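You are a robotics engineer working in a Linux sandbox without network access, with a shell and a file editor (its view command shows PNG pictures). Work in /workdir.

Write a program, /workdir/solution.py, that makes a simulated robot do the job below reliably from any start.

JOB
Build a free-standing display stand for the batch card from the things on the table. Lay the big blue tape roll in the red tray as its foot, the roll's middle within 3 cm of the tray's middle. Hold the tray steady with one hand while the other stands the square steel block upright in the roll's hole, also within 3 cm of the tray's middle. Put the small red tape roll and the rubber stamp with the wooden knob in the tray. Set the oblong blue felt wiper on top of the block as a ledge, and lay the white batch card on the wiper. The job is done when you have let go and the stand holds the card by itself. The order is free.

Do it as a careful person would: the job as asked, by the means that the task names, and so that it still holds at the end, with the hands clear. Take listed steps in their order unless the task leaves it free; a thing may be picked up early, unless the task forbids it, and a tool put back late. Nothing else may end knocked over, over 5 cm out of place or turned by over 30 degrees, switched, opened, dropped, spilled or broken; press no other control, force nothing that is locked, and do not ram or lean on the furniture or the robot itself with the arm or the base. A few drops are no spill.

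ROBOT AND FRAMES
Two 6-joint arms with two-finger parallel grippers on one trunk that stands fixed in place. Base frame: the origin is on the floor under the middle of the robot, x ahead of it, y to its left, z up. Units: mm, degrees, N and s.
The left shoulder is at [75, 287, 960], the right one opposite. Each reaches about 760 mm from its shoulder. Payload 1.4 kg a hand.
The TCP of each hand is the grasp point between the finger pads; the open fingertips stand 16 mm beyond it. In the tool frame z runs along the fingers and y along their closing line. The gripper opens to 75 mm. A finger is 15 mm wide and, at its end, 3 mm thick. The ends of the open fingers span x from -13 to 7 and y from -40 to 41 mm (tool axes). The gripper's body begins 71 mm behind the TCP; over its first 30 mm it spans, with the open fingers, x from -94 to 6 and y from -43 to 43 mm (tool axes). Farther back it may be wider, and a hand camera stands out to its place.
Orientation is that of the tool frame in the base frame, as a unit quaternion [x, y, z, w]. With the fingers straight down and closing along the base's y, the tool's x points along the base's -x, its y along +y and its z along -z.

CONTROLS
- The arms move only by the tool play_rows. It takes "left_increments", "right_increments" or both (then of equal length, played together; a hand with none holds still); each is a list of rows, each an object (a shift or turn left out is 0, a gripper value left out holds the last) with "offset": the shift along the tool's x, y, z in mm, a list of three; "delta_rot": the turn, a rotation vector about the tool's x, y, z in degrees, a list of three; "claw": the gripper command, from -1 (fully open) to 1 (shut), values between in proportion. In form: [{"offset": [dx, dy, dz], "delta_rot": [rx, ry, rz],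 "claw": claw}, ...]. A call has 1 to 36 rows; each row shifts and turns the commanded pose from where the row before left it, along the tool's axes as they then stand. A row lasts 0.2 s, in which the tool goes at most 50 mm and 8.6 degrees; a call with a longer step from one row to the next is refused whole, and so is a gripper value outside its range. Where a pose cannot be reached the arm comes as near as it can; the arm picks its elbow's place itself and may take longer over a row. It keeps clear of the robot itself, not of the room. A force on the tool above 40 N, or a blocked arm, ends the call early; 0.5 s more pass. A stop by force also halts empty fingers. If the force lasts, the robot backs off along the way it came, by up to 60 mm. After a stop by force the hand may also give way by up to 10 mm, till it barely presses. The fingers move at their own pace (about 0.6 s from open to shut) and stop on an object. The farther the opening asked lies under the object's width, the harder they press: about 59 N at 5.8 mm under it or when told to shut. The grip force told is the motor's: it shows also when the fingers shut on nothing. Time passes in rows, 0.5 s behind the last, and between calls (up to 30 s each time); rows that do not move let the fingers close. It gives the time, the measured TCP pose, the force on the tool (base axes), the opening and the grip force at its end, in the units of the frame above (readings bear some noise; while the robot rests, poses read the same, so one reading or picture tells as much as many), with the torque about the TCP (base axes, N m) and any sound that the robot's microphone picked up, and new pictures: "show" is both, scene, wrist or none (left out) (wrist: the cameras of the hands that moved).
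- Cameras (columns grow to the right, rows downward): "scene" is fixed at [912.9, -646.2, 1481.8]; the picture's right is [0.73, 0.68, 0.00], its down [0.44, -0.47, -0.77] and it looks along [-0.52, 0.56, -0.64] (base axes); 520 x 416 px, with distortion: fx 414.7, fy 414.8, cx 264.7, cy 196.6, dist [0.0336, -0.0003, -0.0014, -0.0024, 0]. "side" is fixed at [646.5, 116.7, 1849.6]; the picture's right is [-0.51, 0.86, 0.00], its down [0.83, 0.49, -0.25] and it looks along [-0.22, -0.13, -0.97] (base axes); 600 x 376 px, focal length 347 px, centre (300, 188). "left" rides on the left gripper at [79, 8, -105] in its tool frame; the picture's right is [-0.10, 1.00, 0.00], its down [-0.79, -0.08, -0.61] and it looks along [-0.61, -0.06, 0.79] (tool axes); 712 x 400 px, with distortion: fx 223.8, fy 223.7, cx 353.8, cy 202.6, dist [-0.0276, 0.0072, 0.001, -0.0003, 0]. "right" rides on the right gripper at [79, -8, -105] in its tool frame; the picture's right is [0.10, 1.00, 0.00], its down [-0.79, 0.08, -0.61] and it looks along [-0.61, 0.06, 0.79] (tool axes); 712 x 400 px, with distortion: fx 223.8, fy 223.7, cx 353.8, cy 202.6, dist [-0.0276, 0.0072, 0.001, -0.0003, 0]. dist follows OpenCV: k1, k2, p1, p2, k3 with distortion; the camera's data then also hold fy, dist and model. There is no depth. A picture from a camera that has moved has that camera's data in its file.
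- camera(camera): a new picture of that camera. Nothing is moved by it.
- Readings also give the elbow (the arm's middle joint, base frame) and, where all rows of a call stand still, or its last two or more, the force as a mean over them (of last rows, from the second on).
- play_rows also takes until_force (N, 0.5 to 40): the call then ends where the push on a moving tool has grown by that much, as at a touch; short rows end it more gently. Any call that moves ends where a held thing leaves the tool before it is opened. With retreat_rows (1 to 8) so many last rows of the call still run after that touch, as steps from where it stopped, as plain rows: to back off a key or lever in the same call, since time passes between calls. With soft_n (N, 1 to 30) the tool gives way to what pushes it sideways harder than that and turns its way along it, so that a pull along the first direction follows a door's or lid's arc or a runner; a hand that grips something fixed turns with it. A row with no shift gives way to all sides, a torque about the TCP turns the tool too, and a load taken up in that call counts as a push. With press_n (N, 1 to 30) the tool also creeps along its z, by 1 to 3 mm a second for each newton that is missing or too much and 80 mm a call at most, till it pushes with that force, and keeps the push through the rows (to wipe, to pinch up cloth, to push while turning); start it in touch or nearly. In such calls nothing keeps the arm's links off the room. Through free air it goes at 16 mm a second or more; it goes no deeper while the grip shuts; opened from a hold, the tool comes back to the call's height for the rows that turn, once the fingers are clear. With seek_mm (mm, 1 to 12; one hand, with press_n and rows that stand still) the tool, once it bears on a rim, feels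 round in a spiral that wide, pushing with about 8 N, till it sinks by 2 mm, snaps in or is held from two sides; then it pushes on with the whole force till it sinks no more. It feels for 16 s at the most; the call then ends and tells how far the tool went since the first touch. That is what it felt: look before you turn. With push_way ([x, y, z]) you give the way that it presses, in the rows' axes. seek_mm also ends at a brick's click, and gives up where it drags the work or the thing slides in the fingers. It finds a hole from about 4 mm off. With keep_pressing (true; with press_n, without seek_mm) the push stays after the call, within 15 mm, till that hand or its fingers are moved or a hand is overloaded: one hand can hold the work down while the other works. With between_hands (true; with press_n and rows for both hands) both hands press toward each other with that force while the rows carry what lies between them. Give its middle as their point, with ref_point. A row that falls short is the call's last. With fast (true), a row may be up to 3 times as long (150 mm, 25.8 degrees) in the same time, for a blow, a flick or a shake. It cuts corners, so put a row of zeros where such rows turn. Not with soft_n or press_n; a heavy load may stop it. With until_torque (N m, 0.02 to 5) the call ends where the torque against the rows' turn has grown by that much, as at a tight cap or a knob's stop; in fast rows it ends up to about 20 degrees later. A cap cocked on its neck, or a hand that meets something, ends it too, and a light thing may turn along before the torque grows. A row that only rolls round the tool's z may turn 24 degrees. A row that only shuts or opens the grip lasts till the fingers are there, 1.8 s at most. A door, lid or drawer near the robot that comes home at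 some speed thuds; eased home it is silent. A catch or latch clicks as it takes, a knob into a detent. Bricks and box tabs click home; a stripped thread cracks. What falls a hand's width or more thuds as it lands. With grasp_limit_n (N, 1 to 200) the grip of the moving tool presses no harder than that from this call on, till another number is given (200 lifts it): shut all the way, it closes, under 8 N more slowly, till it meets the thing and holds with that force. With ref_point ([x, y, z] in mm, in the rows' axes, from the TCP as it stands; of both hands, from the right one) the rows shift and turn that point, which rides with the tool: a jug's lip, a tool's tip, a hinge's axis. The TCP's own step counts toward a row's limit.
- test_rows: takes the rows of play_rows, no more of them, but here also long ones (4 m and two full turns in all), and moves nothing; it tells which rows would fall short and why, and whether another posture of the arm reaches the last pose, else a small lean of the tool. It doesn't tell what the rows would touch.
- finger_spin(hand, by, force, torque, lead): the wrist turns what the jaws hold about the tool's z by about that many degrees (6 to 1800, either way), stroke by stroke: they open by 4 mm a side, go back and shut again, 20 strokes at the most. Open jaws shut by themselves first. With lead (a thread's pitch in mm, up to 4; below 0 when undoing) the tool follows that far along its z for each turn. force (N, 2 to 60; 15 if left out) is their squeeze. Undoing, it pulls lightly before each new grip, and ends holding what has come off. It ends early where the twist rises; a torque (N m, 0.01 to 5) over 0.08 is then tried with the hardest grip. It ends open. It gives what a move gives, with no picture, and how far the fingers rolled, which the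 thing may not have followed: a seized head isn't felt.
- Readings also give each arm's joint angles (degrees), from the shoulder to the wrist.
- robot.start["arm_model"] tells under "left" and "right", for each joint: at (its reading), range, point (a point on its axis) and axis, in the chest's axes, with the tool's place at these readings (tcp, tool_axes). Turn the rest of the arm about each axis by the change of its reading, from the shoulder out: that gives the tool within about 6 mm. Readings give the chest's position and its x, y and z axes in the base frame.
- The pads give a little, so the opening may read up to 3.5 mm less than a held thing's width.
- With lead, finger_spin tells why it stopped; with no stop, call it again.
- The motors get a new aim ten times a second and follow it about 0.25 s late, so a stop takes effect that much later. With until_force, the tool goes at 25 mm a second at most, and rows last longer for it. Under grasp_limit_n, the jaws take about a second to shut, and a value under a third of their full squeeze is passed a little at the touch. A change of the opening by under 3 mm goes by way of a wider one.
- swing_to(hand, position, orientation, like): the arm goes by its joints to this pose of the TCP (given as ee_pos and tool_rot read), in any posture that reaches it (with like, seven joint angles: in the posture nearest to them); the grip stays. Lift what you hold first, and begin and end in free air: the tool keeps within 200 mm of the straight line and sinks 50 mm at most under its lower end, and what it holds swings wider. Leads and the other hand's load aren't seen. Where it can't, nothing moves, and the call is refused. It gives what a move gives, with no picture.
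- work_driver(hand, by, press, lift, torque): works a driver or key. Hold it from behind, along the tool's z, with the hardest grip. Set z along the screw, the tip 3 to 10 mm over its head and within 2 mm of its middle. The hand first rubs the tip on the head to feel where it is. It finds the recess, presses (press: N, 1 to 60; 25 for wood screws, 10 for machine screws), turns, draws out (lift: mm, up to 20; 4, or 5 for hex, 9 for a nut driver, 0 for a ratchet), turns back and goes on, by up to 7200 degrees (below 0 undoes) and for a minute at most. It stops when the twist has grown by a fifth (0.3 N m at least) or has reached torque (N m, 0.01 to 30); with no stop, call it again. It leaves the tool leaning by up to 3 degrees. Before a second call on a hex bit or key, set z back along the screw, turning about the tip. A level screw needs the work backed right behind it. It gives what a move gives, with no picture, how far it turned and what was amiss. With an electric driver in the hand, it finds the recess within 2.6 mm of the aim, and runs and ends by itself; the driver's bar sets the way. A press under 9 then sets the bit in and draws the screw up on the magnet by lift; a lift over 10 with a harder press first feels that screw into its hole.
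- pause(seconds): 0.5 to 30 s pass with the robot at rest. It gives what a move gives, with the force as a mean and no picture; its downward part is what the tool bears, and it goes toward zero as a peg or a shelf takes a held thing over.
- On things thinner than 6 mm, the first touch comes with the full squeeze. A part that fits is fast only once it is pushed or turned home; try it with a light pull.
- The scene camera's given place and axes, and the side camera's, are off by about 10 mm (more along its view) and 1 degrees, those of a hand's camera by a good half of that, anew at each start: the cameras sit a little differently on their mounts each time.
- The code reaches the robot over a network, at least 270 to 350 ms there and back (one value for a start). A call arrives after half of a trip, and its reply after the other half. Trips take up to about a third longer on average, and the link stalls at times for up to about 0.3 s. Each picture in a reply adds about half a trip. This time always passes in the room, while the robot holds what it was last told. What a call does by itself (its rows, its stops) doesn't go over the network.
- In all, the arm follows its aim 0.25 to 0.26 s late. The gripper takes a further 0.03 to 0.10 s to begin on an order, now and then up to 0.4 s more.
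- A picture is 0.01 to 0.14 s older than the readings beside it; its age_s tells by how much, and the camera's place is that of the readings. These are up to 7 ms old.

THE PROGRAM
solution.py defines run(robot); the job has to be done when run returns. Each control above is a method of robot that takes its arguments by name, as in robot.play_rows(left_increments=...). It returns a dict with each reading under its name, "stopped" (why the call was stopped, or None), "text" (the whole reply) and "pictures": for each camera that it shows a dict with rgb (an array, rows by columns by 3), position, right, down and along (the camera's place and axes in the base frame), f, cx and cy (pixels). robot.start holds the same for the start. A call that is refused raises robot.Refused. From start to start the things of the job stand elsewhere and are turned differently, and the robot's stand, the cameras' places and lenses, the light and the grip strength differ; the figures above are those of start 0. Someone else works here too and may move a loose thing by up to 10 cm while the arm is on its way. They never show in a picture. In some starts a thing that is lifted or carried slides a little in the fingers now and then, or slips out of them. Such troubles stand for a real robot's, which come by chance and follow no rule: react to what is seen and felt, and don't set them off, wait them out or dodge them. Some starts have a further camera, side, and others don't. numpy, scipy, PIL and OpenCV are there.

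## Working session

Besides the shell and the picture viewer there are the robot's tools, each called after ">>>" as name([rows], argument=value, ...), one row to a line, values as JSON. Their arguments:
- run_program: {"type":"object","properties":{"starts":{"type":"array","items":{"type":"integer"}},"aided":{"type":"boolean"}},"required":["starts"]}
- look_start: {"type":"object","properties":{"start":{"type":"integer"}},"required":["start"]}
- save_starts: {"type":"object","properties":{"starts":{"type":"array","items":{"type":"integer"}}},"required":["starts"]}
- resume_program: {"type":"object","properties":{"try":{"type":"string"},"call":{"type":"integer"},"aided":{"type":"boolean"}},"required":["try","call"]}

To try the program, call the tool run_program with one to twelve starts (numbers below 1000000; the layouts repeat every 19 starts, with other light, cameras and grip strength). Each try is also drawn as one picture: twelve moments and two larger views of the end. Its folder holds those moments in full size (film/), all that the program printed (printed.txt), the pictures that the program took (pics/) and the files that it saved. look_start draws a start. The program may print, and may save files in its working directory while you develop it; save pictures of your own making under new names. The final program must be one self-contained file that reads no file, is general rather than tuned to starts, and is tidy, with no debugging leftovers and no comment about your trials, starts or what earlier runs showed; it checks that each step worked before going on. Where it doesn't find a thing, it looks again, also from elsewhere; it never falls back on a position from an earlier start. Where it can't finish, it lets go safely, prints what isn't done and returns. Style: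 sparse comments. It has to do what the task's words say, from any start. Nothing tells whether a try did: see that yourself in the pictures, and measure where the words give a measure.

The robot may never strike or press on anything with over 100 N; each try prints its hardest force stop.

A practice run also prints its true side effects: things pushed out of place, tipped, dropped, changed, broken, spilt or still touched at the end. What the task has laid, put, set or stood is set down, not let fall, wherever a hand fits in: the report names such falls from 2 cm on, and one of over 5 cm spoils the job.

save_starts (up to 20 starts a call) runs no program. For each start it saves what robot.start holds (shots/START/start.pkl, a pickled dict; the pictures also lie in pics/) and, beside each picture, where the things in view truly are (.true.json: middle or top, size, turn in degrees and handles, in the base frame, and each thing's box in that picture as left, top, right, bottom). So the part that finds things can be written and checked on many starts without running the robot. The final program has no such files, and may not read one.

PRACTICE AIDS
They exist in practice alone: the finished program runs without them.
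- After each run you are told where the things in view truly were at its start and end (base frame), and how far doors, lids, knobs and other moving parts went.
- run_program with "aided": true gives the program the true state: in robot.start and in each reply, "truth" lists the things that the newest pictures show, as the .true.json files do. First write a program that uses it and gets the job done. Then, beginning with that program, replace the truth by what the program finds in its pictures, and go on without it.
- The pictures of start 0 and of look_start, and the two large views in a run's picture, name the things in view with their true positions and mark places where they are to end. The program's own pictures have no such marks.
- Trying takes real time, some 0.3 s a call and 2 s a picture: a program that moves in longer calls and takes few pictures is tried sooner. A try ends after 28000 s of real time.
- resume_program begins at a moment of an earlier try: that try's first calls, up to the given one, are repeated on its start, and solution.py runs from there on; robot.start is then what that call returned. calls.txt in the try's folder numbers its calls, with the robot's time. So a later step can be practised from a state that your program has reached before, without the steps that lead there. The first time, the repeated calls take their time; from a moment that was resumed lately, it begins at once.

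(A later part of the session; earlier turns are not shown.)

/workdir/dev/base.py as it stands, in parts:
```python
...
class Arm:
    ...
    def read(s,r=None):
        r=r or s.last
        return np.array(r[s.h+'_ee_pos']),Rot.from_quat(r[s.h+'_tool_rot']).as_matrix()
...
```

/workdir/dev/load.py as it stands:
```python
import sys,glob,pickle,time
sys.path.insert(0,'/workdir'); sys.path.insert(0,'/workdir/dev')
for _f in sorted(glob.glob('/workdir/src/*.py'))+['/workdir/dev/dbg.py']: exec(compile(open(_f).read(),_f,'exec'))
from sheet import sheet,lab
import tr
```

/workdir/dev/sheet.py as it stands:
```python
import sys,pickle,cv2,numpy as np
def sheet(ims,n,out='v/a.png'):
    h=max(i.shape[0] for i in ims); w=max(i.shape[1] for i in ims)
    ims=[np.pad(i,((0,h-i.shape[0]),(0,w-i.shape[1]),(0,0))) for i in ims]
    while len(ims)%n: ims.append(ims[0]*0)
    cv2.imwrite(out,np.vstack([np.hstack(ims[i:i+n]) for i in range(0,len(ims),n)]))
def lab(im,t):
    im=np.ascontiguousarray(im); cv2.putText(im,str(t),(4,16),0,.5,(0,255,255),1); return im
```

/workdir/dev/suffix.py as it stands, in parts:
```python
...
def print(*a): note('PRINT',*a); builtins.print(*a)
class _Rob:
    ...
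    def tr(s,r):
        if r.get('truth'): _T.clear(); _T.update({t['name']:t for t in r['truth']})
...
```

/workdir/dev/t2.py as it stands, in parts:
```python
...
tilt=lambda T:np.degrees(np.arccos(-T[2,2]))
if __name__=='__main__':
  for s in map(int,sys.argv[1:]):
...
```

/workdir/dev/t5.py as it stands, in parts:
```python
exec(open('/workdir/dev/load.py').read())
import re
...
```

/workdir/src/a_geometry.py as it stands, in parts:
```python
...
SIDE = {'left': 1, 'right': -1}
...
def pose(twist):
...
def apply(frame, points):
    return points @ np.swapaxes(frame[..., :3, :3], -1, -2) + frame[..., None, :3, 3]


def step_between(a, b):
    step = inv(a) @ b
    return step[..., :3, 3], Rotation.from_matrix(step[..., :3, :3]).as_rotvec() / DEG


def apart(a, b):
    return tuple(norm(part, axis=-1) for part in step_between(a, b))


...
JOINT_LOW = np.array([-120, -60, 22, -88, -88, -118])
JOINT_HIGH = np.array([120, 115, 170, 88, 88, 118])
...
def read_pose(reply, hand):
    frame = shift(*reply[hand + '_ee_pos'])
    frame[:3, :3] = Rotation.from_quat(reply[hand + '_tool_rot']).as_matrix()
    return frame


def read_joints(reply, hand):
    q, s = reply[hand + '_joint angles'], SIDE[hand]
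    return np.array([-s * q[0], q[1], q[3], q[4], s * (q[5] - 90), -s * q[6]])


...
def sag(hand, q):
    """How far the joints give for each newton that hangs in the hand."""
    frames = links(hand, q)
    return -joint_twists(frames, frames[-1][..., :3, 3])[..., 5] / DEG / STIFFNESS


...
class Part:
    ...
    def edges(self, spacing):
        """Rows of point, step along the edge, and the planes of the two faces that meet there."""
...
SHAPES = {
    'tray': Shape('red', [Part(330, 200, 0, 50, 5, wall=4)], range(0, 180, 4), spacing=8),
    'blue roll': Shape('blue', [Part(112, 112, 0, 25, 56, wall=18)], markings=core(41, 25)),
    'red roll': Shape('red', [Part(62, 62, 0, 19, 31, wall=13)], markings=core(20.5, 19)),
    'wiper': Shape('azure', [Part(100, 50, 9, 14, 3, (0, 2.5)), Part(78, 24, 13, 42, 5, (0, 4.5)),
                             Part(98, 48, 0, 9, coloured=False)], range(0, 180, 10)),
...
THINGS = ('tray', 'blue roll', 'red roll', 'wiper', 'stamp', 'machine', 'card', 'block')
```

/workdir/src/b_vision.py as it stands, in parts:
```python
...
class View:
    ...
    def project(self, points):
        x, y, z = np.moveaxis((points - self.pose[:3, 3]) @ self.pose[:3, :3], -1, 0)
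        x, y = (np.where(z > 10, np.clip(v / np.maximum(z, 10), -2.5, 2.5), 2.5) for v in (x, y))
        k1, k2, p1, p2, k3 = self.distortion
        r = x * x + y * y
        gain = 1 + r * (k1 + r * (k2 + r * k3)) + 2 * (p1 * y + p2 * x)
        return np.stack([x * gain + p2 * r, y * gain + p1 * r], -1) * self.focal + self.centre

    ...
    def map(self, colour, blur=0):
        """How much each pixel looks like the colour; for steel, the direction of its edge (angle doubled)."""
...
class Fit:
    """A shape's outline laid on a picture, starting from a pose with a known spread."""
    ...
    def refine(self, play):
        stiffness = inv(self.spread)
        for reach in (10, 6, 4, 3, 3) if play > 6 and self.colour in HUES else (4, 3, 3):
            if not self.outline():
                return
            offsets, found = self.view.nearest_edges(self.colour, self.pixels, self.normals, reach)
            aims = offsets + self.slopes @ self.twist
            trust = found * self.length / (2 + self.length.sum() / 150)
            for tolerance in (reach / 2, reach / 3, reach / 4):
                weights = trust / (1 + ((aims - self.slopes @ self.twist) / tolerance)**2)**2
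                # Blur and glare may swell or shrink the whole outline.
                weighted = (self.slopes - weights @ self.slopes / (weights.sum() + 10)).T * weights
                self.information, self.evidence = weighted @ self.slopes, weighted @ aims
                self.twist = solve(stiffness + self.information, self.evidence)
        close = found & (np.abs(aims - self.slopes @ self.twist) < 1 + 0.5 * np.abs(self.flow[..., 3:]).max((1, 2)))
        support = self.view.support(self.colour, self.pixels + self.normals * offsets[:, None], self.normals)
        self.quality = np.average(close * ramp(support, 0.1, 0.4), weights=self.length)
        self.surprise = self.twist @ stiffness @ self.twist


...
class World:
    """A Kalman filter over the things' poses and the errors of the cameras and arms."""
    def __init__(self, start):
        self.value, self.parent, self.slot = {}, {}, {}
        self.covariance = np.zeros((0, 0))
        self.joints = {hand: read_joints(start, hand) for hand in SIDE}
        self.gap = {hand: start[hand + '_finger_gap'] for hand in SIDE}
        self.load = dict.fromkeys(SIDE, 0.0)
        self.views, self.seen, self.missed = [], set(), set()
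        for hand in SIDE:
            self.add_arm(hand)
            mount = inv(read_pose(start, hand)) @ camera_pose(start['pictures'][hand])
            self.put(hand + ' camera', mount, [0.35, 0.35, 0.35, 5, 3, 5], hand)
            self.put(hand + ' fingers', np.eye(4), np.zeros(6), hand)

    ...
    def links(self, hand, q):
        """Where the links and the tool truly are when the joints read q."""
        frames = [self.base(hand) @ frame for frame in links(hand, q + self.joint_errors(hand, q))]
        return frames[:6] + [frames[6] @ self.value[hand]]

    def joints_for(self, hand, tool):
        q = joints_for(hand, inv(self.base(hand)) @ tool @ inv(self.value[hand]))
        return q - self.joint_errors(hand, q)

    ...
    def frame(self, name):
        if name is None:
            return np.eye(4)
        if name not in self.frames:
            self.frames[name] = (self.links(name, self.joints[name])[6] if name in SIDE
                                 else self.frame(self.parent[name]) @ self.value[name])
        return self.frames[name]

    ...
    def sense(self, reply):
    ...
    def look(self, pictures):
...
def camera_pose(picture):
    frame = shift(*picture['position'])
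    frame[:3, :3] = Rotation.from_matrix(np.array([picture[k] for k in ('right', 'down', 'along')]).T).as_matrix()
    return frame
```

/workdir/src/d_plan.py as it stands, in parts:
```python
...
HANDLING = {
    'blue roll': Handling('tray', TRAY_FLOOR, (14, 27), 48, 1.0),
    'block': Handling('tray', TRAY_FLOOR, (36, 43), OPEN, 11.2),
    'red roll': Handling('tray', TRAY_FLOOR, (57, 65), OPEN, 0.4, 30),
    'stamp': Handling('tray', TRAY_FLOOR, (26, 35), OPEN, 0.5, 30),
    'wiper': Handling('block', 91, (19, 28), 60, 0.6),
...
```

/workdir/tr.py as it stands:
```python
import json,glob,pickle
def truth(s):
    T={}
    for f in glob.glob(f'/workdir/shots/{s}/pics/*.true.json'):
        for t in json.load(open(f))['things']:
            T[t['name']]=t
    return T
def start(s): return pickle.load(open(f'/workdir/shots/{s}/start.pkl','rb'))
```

View /workdir/runs/011_start4/film.png

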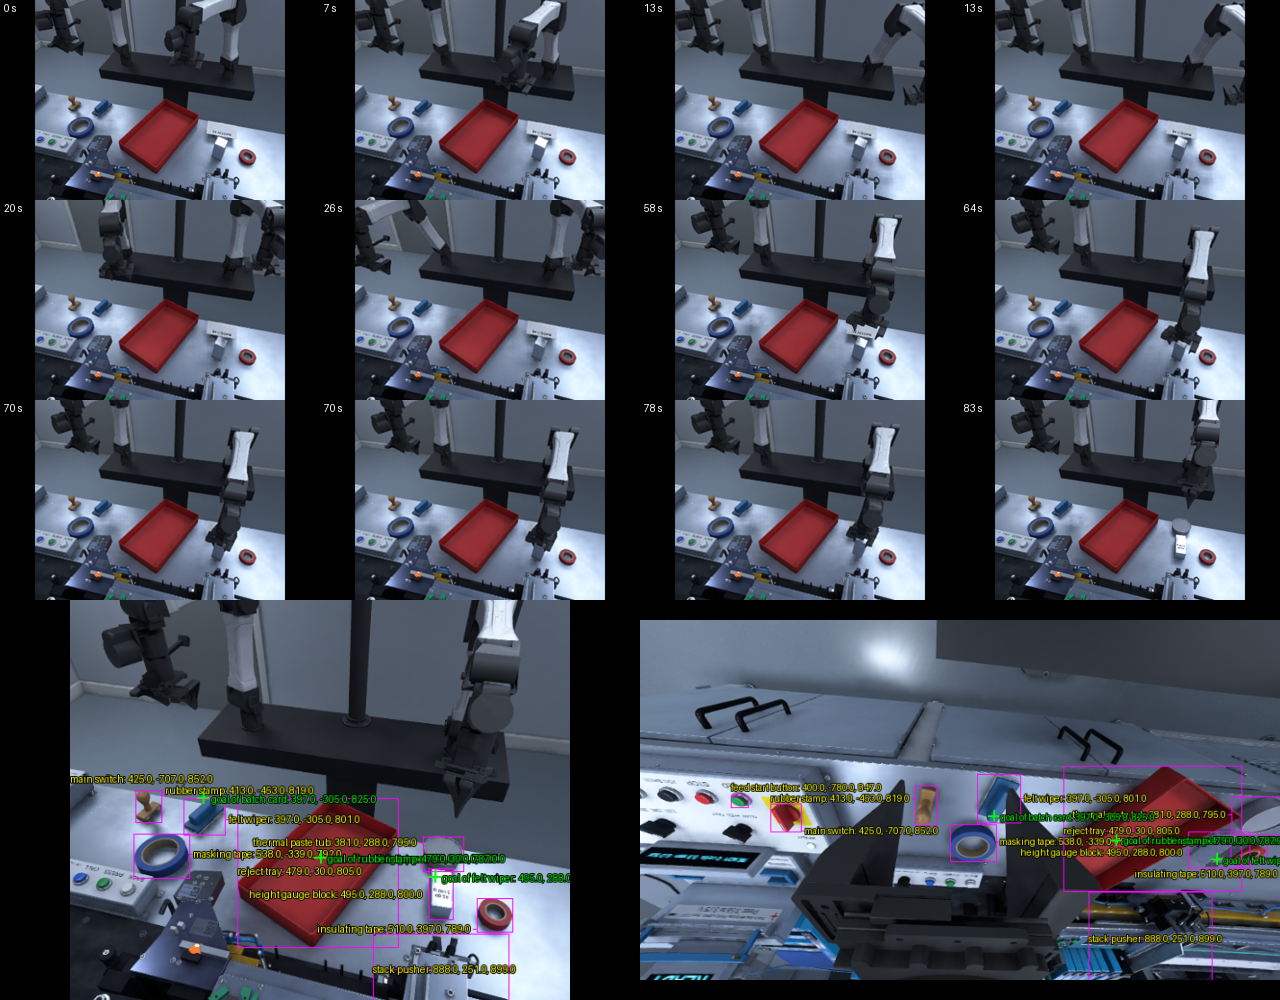

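```bash
cd /workdir && mkdir -p old && cp -r src old/src_v1 && cat > src/c_arm.py <<'E'


# Moving an arm.

OPEN = 75.0
HEAVY = 5.0
FRICTION = np.array([0.18, 0, 0.48, 0.35, 0.3, 0.28])


class Trouble(Exception):
    """A step did not go as planned."""


class Arm:
    """Steers one arm by its joints, leading them by their friction and by their sag under a load."""

    def __init__(self, robot, world, hand):
        self.robot, self.world, self.hand = robot, world, hand
        self.command, self.command_known = read_pose(robot.start, hand), True
        self.posture = list(robot.start[hand + '_joint angles'])
        self.held = None
        self.settle()

    def settle(self):
        self.aim, self.heading, self.bias = self.world.joints[self.hand], np.zeros(6), np.zeros(6)

    def tool(self):
        return self.world.links(self.hand, self.aim)[6]

    def slipped(self):
        return self.held and self.world.gap[self.hand] < HANDLING[self.held].width[0] / 2

    def check(self, reply):
        self.world.sense(reply)
        self.posture = list(reply[self.hand + '_joint angles'])
        if reply['stopped']:
            self.command, self.command_known = read_pose(reply, self.hand), False
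            self.settle()
            raise Trouble(reply['stopped'])
        if self.slipped():
            self.settle()
            raise Trouble(f'the {self.held} has left the fingers')

    def play(self, rows, **options):
        for first in range(0, len(rows), 36):
            self.check(self.robot.play_rows(**{self.hand + '_increments': rows[first:first + 36]}, **options))

    def glide(self, commands, gap=None):
        rows = []
        for command in commands:
            offset, rotation = step_between(self.command, command)
            count = int(max(norm(offset) / 48, norm(rotation) / 8.4)) + 1
            for _ in range(count):
                rows.append({'offset': (offset / count).tolist(), 'delta_rot': (rotation / count).tolist()})
                self.command = self.command @ pose(np.r_[rotation, offset] / count)
        if gap:
            rows[0]['claw'] = 1 - 2 * gap / OPEN
        self.play(rows + [{}] * (4 if gap else 1))

    def swing(self, command):
        try:
            reply = self.robot.swing_to(hand=self.hand, position=command[:3, 3].tolist(), like=self.posture,
                                        orientation=Rotation.from_matrix(command[:3, :3]).as_quat().tolist())
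        except self.robot.Refused:
            return self.glide([command])
        self.command, self.command_known = command, True
        self.check(reply)

    def command_for(self, q, load):
        give = sag(self.hand, q)
        friction = FRICTION + np.abs(give) * [0, 2.1 + 0.1 * load, 0.05 * load, 0, 0, 0]
        q = q + self.heading * friction + self.bias - load * give
        return links(self.hand, np.clip(q, JOINT_LOW - [0, 0, 5, 0, 0, 0], JOINT_HIGH))[6]

    def follow(self, path, load=None, gap=None, touching=False):
        before = self.world.load[self.hand]
        load = before if load is None else load
        commands = []
        for k, q in enumerate(path):
            travel = q - self.aim
            self.heading = np.clip(self.heading + travel / 0.12, -1, 1)
            memory = 60 if load > HEAVY else 8
            self.bias *= 1 - 1 / (len(path) - k) if load < before else np.exp(-np.abs(travel) / memory)
            commands.append(self.command_for(q, before + (load - before) * (k + 1) / len(path)))
            self.aim = q
        self.world.load[self.hand] = load
        if max(before, load) > HEAVY:
            # Rows count an arm that hangs far under its command as blocked; short swings do not.
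            for command in commands[::-3][::-1]:
                self.swing(command)
        else:
            self.glide(commands, gap)
            if not self.command_known:
                self.swing(commands[-1])
        if not touching:
            self.bias += self.aim - self.world.joints[self.hand]
            self.aim = self.world.joints[self.hand]

    def through(self, corners, speed=35, **options):
        """Goes smoothly through joint positions, at so many mm a row."""
        corners = np.vstack([self.aim, corners])
        tools = links(self.hand, corners)[6]
        distance, angle = apart(tools[:-1], tools[1:])
        marks = np.r_[0, np.cumsum(np.maximum(distance, 6 * angle) + 1e-6)]
        count = int(1.5 * marks[-1] / speed) + 3
        eased = marks[-1] * (1 - np.cos(np.linspace(0, np.pi, count + 1)[1:])) / 2
        self.follow(np.array([np.interp(eased, marks, joint) for joint in corners.T]).T, **options)

    def move(self, tool, speed=15, **options):
        """Goes straight to a true pose of the tool."""
        offset, rotation = step_between(self.tool(), tool)
        corners = self.world.joints_for(self.hand, self.tool() @ pose(np.linspace(0, np.r_[rotation, offset], 6)[1:]))
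        self.through(np.clip(corners, JOINT_LOW, JOINT_HIGH), speed, **options)

    def bear(self, load):
        count = int(abs(load - self.world.load[self.hand])) + 1
        self.follow([self.aim] * count, load=load, touching=True)

    def set_gap(self, gap, force=200):
        self.held = None
        self.play([{'claw': 1 - 2 * gap / OPEN}, {}, {}], grasp_limit_n=force)
E
grep -E "^#|^>>|^  L|err" runs/007_start1/log.txt | sed -n '150,290p' | cut -c1-210 | sed -E 's/ q \[.*mm/ mm/' | grep -v "err" | tail -75
```

```text
  L47 ri:tray 0.92/706/2 ri:blue  0.59/278/1 ri:red r 0.97/83/0 ri:wiper 1.00/278/0 ri:stamp 0.50/308/0! ri:machi 1.00/75/5 ri:card 0.97/212/2 ri:block 0.71/126/0
#73 t257.1 right 6 rows pos [ 493. -103.  851.] mm [ 0.5  0.3 -0.2] F [ 1. -0.  1.] gap 29.9
  L48 ri:tray 0.99/711/1 ri:blue  0.54/301/1 ri:red r 0.97/85/0 ri:wiper 1.00/283/0 ri:stamp 0.46/312/3! ri:card 0.96/148/0 ri:block 0.58/110/0
#74 t259.5 right 6 rows pos [ 493. -103.  843.] mm [ 0.4 -0.6  0.3] F [-2.  0.  1.] gap 29.9
#75 t260.8 right 2 rows pos [ 494. -102.  842.] mm [ 1.  -0.4 -0.5] F [4. 1. 3.] gap 29.9
#76 t262.8 right 3 rows pos [ 493. -103.  840.] mm [-0.1 -0.9 -2.2] F [-2. -2.  1.] gap 75.0
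#77 t266.0 right 12 rows pos [ 484. -108.  902.] mm [-0.6 -0.3 -5.1] F [ 0. -1. -2.] gap 75.0
  L49 sc:tray 0.99/370/0 sc:blue  0.46/184/0! sc:red r 0.61/47/0 sc:wiper 0.86/98/0 sc:stamp 0.76/81/0 sc:machi 0.89/25/0 sc:card 0.98/170/0 sc:block 0.54/70/0 ri:right 0.88/558/0 ri:tray 0.96/686/1 ri:blue  0.
>> transfer ['wiper']
>> park ['left']
>> pick ['right', 'wiper']
>> grasp ['right', 'wiper']
#78 t271.0 right 16 rows pos [ 480. -266.  869.] mm [-2.3  1.1 -6.2] F [-3.  0.  1.] gap 60.1
  L50 sc:tray 1.00/387/0 sc:blue  0.43/184/0! sc:red r 0.59/47/0 sc:wiper 1.00/91/0 sc:stamp 0.78/80/0 sc:machi 0.89/25/0 sc:card 0.98/169/0 sc:block 0.54/70/0 ri:tray 0.60/416/3 ri:wiper 1.00/331/0 ri:stamp 0.
#79 t273.9 right 7 rows pos [ 495. -272.  839.] mm [ 0.8 -1.1  1.2] F [-1.  1.  1.] gap 60.1
  L51 ri:tray 0.71/407/2 ri:wiper 1.00/363/0 ri:stamp 0.43/280/1!
#80 t276.4 right 7 rows pos [ 503. -272.  806.] mm [-1.1 -0.4 -1.2] F [-3.  0.  2.] gap 60.1
  L52 ri:tray 0.63/363/2 ri:wiper 0.97/364/1
#81 t278.6 right 3 rows pos [ 503. -272.  806.] mm [0.4 0.1 0.1] F [-4. -0.  2.] gap 23.2
#82 t279.8 right 2 rows pos [ 505. -271.  808.] mm [2.4 1.1 1.5] F [-2.  0.  1.] gap 23.2
#83 t282.4 right 9 rows pos [ 501. -272.  839.] mm [-1.1 -0.5 -2.4] F [ 0.  1. -4.] gap 23.2
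  L53 ri:tray 0.68/420/1 ri:wiper 1.00/267/0 ri:stamp 0.41/221/0!
>> set_down ['right', 'wiper']
#84 t289.0 right 26 rows pos [525.  -5. 946.] mm [-0.7 -1.5 -2.8] F [-5. -4. -1.] gap 23.2
  L54 sc:tray 1.00/350/0 sc:blue  0.44/178/0! sc:red r 0.59/47/0 sc:wiper 0.88/76/0 sc:stamp 0.72/54/0 sc:machi 0.94/25/0 sc:card 0.98/169/0 sc:block 0.42/39/0! ri:tray 0.91/438/1 ri:blue  0.63/362/2 ri:red r 1
#85 t291.4 right 4 rows pos [525.  -3. 936.] mm [-0.7  0.2 -1.6] F [6. 4. 1.] gap 23.2
  L55 ri:tray 0.93/445/0 ri:blue  0.63/392/2 ri:red r 0.98/100/0 ri:wiper 0.69/263/1 ri:card 0.98/201/1 ri:block 0.83/161/0
#86 t293.7 right 6 rows pos [524.  -2. 910.] mm [-0.9 -0.5 -2.5] F [6. 4. 0.] gap 23.2
  L56 ri:tray 0.95/509/1 ri:blue  0.68/487/1 ri:red r 0.96/88/0 ri:wiper 0.66/258/0 ri:card 0.98/198/1 ri:block 0.82/113/0
#87 t295.7 right 4 rows pos [526.  -2. 914.] mm [1.8 0.4 1.9] F [ 3.  2. -1.] gap 23.2
  L57 ri:tray 0.91/496/5 ri:blue  0.67/490/2 ri:red r 0.93/94/0 ri:wiper 0.51/261/5 ri:card 0.98/200/2 ri:block 0.77/124/0
#88 t298.1 right 6 rows pos [526.  -3. 909.] mm [-0.4  1.1  3.9] F [6. 6. 2.] gap 23.2
#89 t299.3 right 2 rows pos [526.  -3. 909.] mm [-0.7  0.9  3.2] F [-0.  0. -1.] gap 23.2
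#90 t301.0 right 3 rows pos [526.  -3. 908.] mm [-0.5  1.1  2. ] F [-1.  0. -1.] gap 59.8
#91 t304.2 right 12 rows pos [508. -16. 964.] mm [-0.7  0.3 -3.4] F [ 0.  0. -2.] gap 59.8
  L58 sc:tray 1.00/369/0 sc:blue  0.50/172/0! sc:red r 0.63/47/0 sc:wiper 0.93/109/0 sc:stamp 0.72/71/0 sc:machi 0.94/25/0 sc:card 0.98/169/0 sc:block 0.47/26/0! ri:tray 0.95/481/1 ri:blue  0.52/317/1 ri:red r 
>> transfer ['card']
>> park ['right']
#92 t310.1 right 21 rows pos [ 244. -395. 1021.] mm [-2.1  0.4  0. ] F [2. 1. 1.] gap 59.8
>> park ['left']
>> watch ['right', 'wiper']
#93 t316.4 right 26 rows pos [446. -46. 973.] mm [-1.5 -0.3 -5.1] F [-3. -2. -1.] gap 74.7
  L59 ri:right 0.89/558/0 ri:tray 0.93/329/1 ri:blue  0.75/106/2 ri:red r 1.00/90/0 ri:wiper 0.68/220/0 ri:card 0.97/200/1 ri:block 0.70/94/0
>> pick ['left', 'card']
>> grasp ['left', 'card']
#94 t322.7 left 25 rows pos [425. 408. 833.] mm [-2.7 -1.1 -2.7] F [-1. -2.  1.] gap 27.0
  L60 sc:tray 1.00/387/0 sc:blue  0.49/174/0! sc:red r 0.59/47/0 sc:wiper 0.91/109/0 sc:stamp 0.71/76/0 sc:machi 0.94/25/0 sc:card 0.98/169/0 sc:block 0.41/25/0! le:tray 0.95/174/1 le:card 0.93/309/2
#95 t325.8 left 8 rows pos [449. 375. 831.] mm [-1.  -0.7  2.1] F [0. 1. 1.] gap 27.0
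  L61 le:tray 0.96/190/1 le:card 0.93/352/1
#96 t328.3 left 7 rows pos [471. 351. 821.] mm [1.6 1.  1.2] F [-1.  1.  2.] gap 27.0
  L62 le:tray 0.94/208/0 le:card 0.81/389/0
#97 t330.2 left 4 rows pos [470. 350. 817.] mm [-0.2  0.3 -2.6] F [-3. -2.  1.] gap 27.0
  L63 le:tray 0.98/217/0 le:card 0.81/362/0
#98 t333.6 left 3 rows pos [472. 348. 832.] mm [ 2.3 -1.6 14.6] F [0. 0. 2.] gap 2.9
#99 t334.8 left 2 rows pos [472. 348. 832.] mm [ 2.4 -1.5 14.4] F [1. 1. 2.] gap 2.9
#100 t337.4 left 9 rows pos [471. 348. 853.] mm [ 0.5 -1.7  0.7] F [ 1.  0. -3.] gap 1.9
  L64 le:tray 0.97/222/0 le:card 0.00/279/0!
>> set_down ['left', 'card']
#101 t345.2 left 32 rows pos [497.  69. 968.] mm [-0.2 -0.1 -1.6] F [-0. -0.  3.] gap 1.9
  L65 sc:tray 0.97/254/0 sc:blue  0.44/174/0! sc:red r 0.57/47/0 sc:wiper 0.82/61/0 sc:stamp 0.57/45/0 sc:machi 0.94/25/0 sc:card 0.98/134/1 sc:block 0.46/25/0! le:tray 0.97/300/1 le:blue  0.58/707/1 le:red r 1
#102 t348.0 left 6 rows pos [498.  71. 957.] mm [-0.9  0.2 -0.1] F [-6.  1.  3.] gap 1.9
  L66 le:tray 0.96/297/2 le:blue  0.55/669/1 le:red r 1.00/266/0 le:wiper 0.81/370/0 le:stamp 0.64/231/1 le:card 0.00/277/0! le:block 0.80/189/0
  L67 ri:right 0.87/558/0 ri:tray 0.95/332/1 ri:red r 1.00/92/0 ri:wiper 0.55/225/0 ri:card 0.11/230/3!
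#104 t351.1 left 6 rows pos [501.  72. 932.] mm [ 0.7 -0.2  0.4] F [-2.  1.  3.] gap 1.9
  L68 le:tray 0.94/261/0 le:blue  0.52/616/1 le:red r 1.00/234/0 le:wiper 0.55/357/0 le:stamp 0.56/231/0 le:card 0.00/277/0! le:block 0.71/195/0
  L69 ri:right 0.86/558/0 ri:tray 0.95/324/1 ri:red r 1.00/92/0 ri:wiper 0.48/194/0! ri:card 0.96/237/2
#106 t354.2 left 6 rows pos [500.  73. 924.] mm [-0.3  0.2  2.1] F [-2. -0.  3.] gap 1.9
#107 t355.4 left 2 rows pos [500.  73. 924.] mm [0.1 0.7 1.8] F [-3.  0.  4.] gap 1.9
#108 t357.5 left 3 rows pos [500.  72. 925.] mm [ 0.1 -0.   2.8] F [-1. -0.  0.] gap 27.0
#109 t360.7 left 12 rows pos [478. 132. 922.] mm [ 1.7 -0.9  0.3] F [ 4. -1. -2.] gap 27.0
  L70 sc:tray 0.96/322/0 sc:blue  0.42/162/0! sc:red r 0.55/47/0 sc:wiper 0.59/39/0 sc:stamp 0.65/43/0 sc:machi 0.94/25/0 sc:card 0.97/149/0 le:tray 0.94/427/1 le:blue  0.56/379/2 le:red r 1.00/137/1 le:wiper 0
  L71 ri:right 0.87/558/0 ri:tray 0.96/325/0 ri:red r 1.00/92/0 ri:wiper 0.41/170/0! ri:card 0.93/297/11
>> park ['left']
#111 t367.9 left 24 rows pos [ 252.  402. 1020.] mm [-1.7 -0.9  0.1] F [-0. -0. -2.] gap 27.0
>> park ['right']
```

```bash
cd /workdir && cat > dev/rp.py <<'E'
exec(open('/workdir/dev/load.py').read())
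def replay(d,n,look=True):
    L=pickle.load(open(glob.glob(f'/workdir/runs/{d}/look{int(n):03d}.pkl')[0],'rb'))
    w=World.__new__(World); w.__dict__.update(L['state']); w.frames={}
    w.__dict__.setdefault('fallen',set())
    pics={c:dict(p,rgb=cv2.imdecode(p['rgb'],1)) for c,p in L['pics'].items()}
    if look: w.look(pics)
    return w,pics,L['truth']
def crop(w,v,m,size=330):
    f=Fit(w,v,m,w.frame(m),np.diag([.3,.3,.3,1,1,1.]))
    P=v.project(apply(w.frame(m),SHAPES[m].edges[:,:3])); c=(P.min(0)+P.max(0))/2; r=max((P.max(0)-P.min(0)).max()/2+12,25); z=size/2/r
    M=np.array([[z,0,size/2-z*c[0]],[0,z,size/2-z*c[1]]])
    im=cv2.warpAffine(v.image[:,:,::-1].astype(np.uint8),M,(size,size),flags=cv2.INTER_CUBIC); col=SHAPES[m].colour
    mp=v.map(col) if col!='steel' else norm(v.map(col),axis=2)
    mp=cv2.cvtColor(cv2.warpAffine((mp*255).astype(np.uint8),M,(size,size)),cv2.COLOR_GRAY2BGR)
    if f.in_view:
        for k,p in enumerate(f.pixels):
            g=getattr(f,'good',np.ones(len(f.pixels)))[k]
            for I in (im,mp): cv2.circle(I,tuple(int(a) for a in M@[*p,1]),1,(0,255,0) if g>.5 else (255,0,255),-1)
    return [lab(im,'%s %s %.2f'%(v.camera,m,f.quality)),mp]
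if __name__=='__main__':
    ims=[]
    for a in sys.argv[1:]:
        if '_' in a: d=a; continue
        n,c,m=a.split(':'); w,_,_=replay(d,n); v=[v for v in w.views if v.camera.startswith(c)][0]
        for mm in m.split(','): ims+=crop(w,v,[t for t in THINGS if t.startswith(mm)][0])
    sheet(ims,4)
E
sed -i 's/        self.quality = np.average(close \* ramp(support, 0.1, 0.4), weights=self.length)/        self.good = close * ramp(support, 0.1, 0.4)\n        self.quality = np.average(self.good, weights=self.length)/' src/b_vision.py
python dev/rp.py 007_start1 48:r:blue,stamp 49:sc:blue,red 51:r:stamp 57:r:wiper 71:r:wiper 68:l:blue
```

```text
(no output)
```

View /workdir/v/a.png

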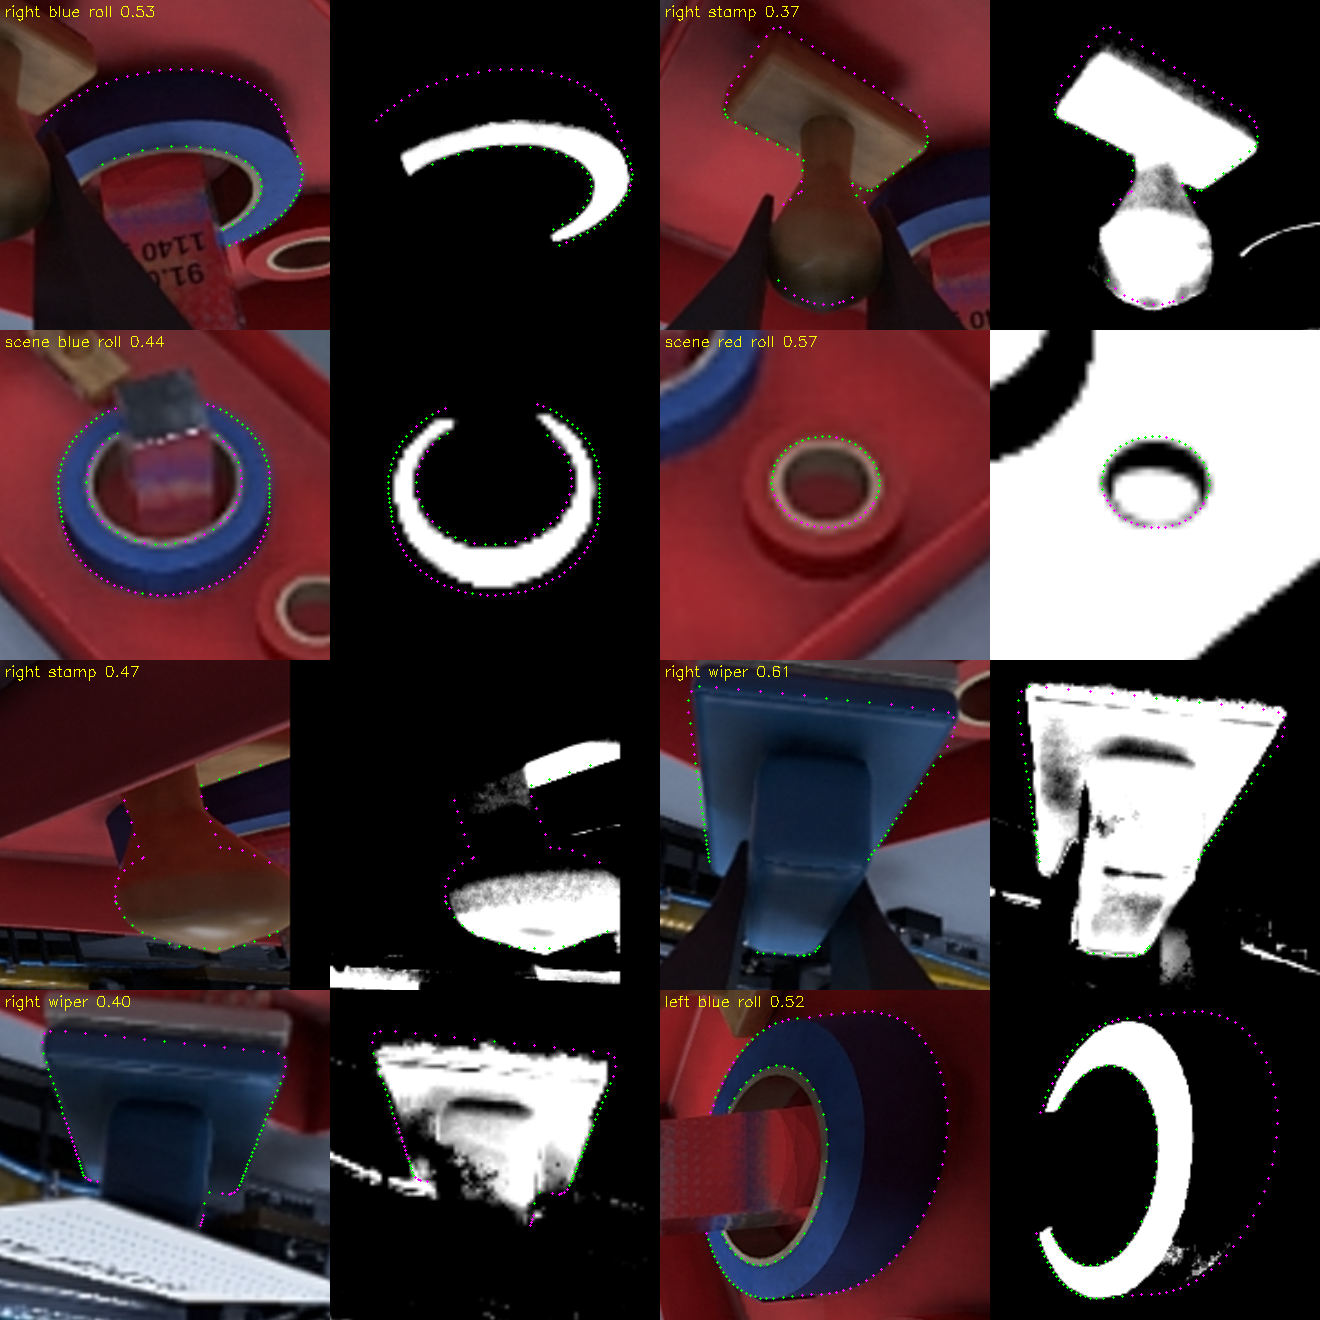

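```bash
cd /workdir && cat > dev/t6.py <<'E'
exec(open('/workdir/dev/rp.py').read().split("if __name__")[0])
E_=[]
for s in range(38):
    st=tr.start(s)
    for h in SIDE: E_.append(np.r_[step_between(links(h,read_joints(st,h))[6],read_pose(st,h))])
E_=np.array(E_); print(E_.mean(0).round(2).tolist(),E_.std(0).round(2).tolist())
st=tr.start(1); M={h:inv(read_pose(st,h))@camera_pose(st['pictures'][h]) for h in SIDE}; E_=[]
for n in range(2,70):
    w,p,_=replay('007_start1',n,False)
    for h in SIDE:
        if h in p: E_.append(np.r_[step_between(links(h,w.joints[h])[6],camera_pose(p[h])@inv(M[h]))])
E_=np.array(E_); print(E_.mean(0).round(2).tolist(),E_.std(0).round(2).tolist())
print([s for s in range(38) if 'side' not in tr.start(s)['pictures']])
E
python dev/t6.py
```

```text
[0.02, -0.04, -0.01, -0.02, -0.01, 0.03] [0.2, 0.19, 0.19, 0.06, 0.06, 0.06]
[0.15, -0.05, -0.1, 0.01, 0.02, 0.0] [0.3, 0.35, 0.26, 0.05, 0.06, 0.04]
[]
```

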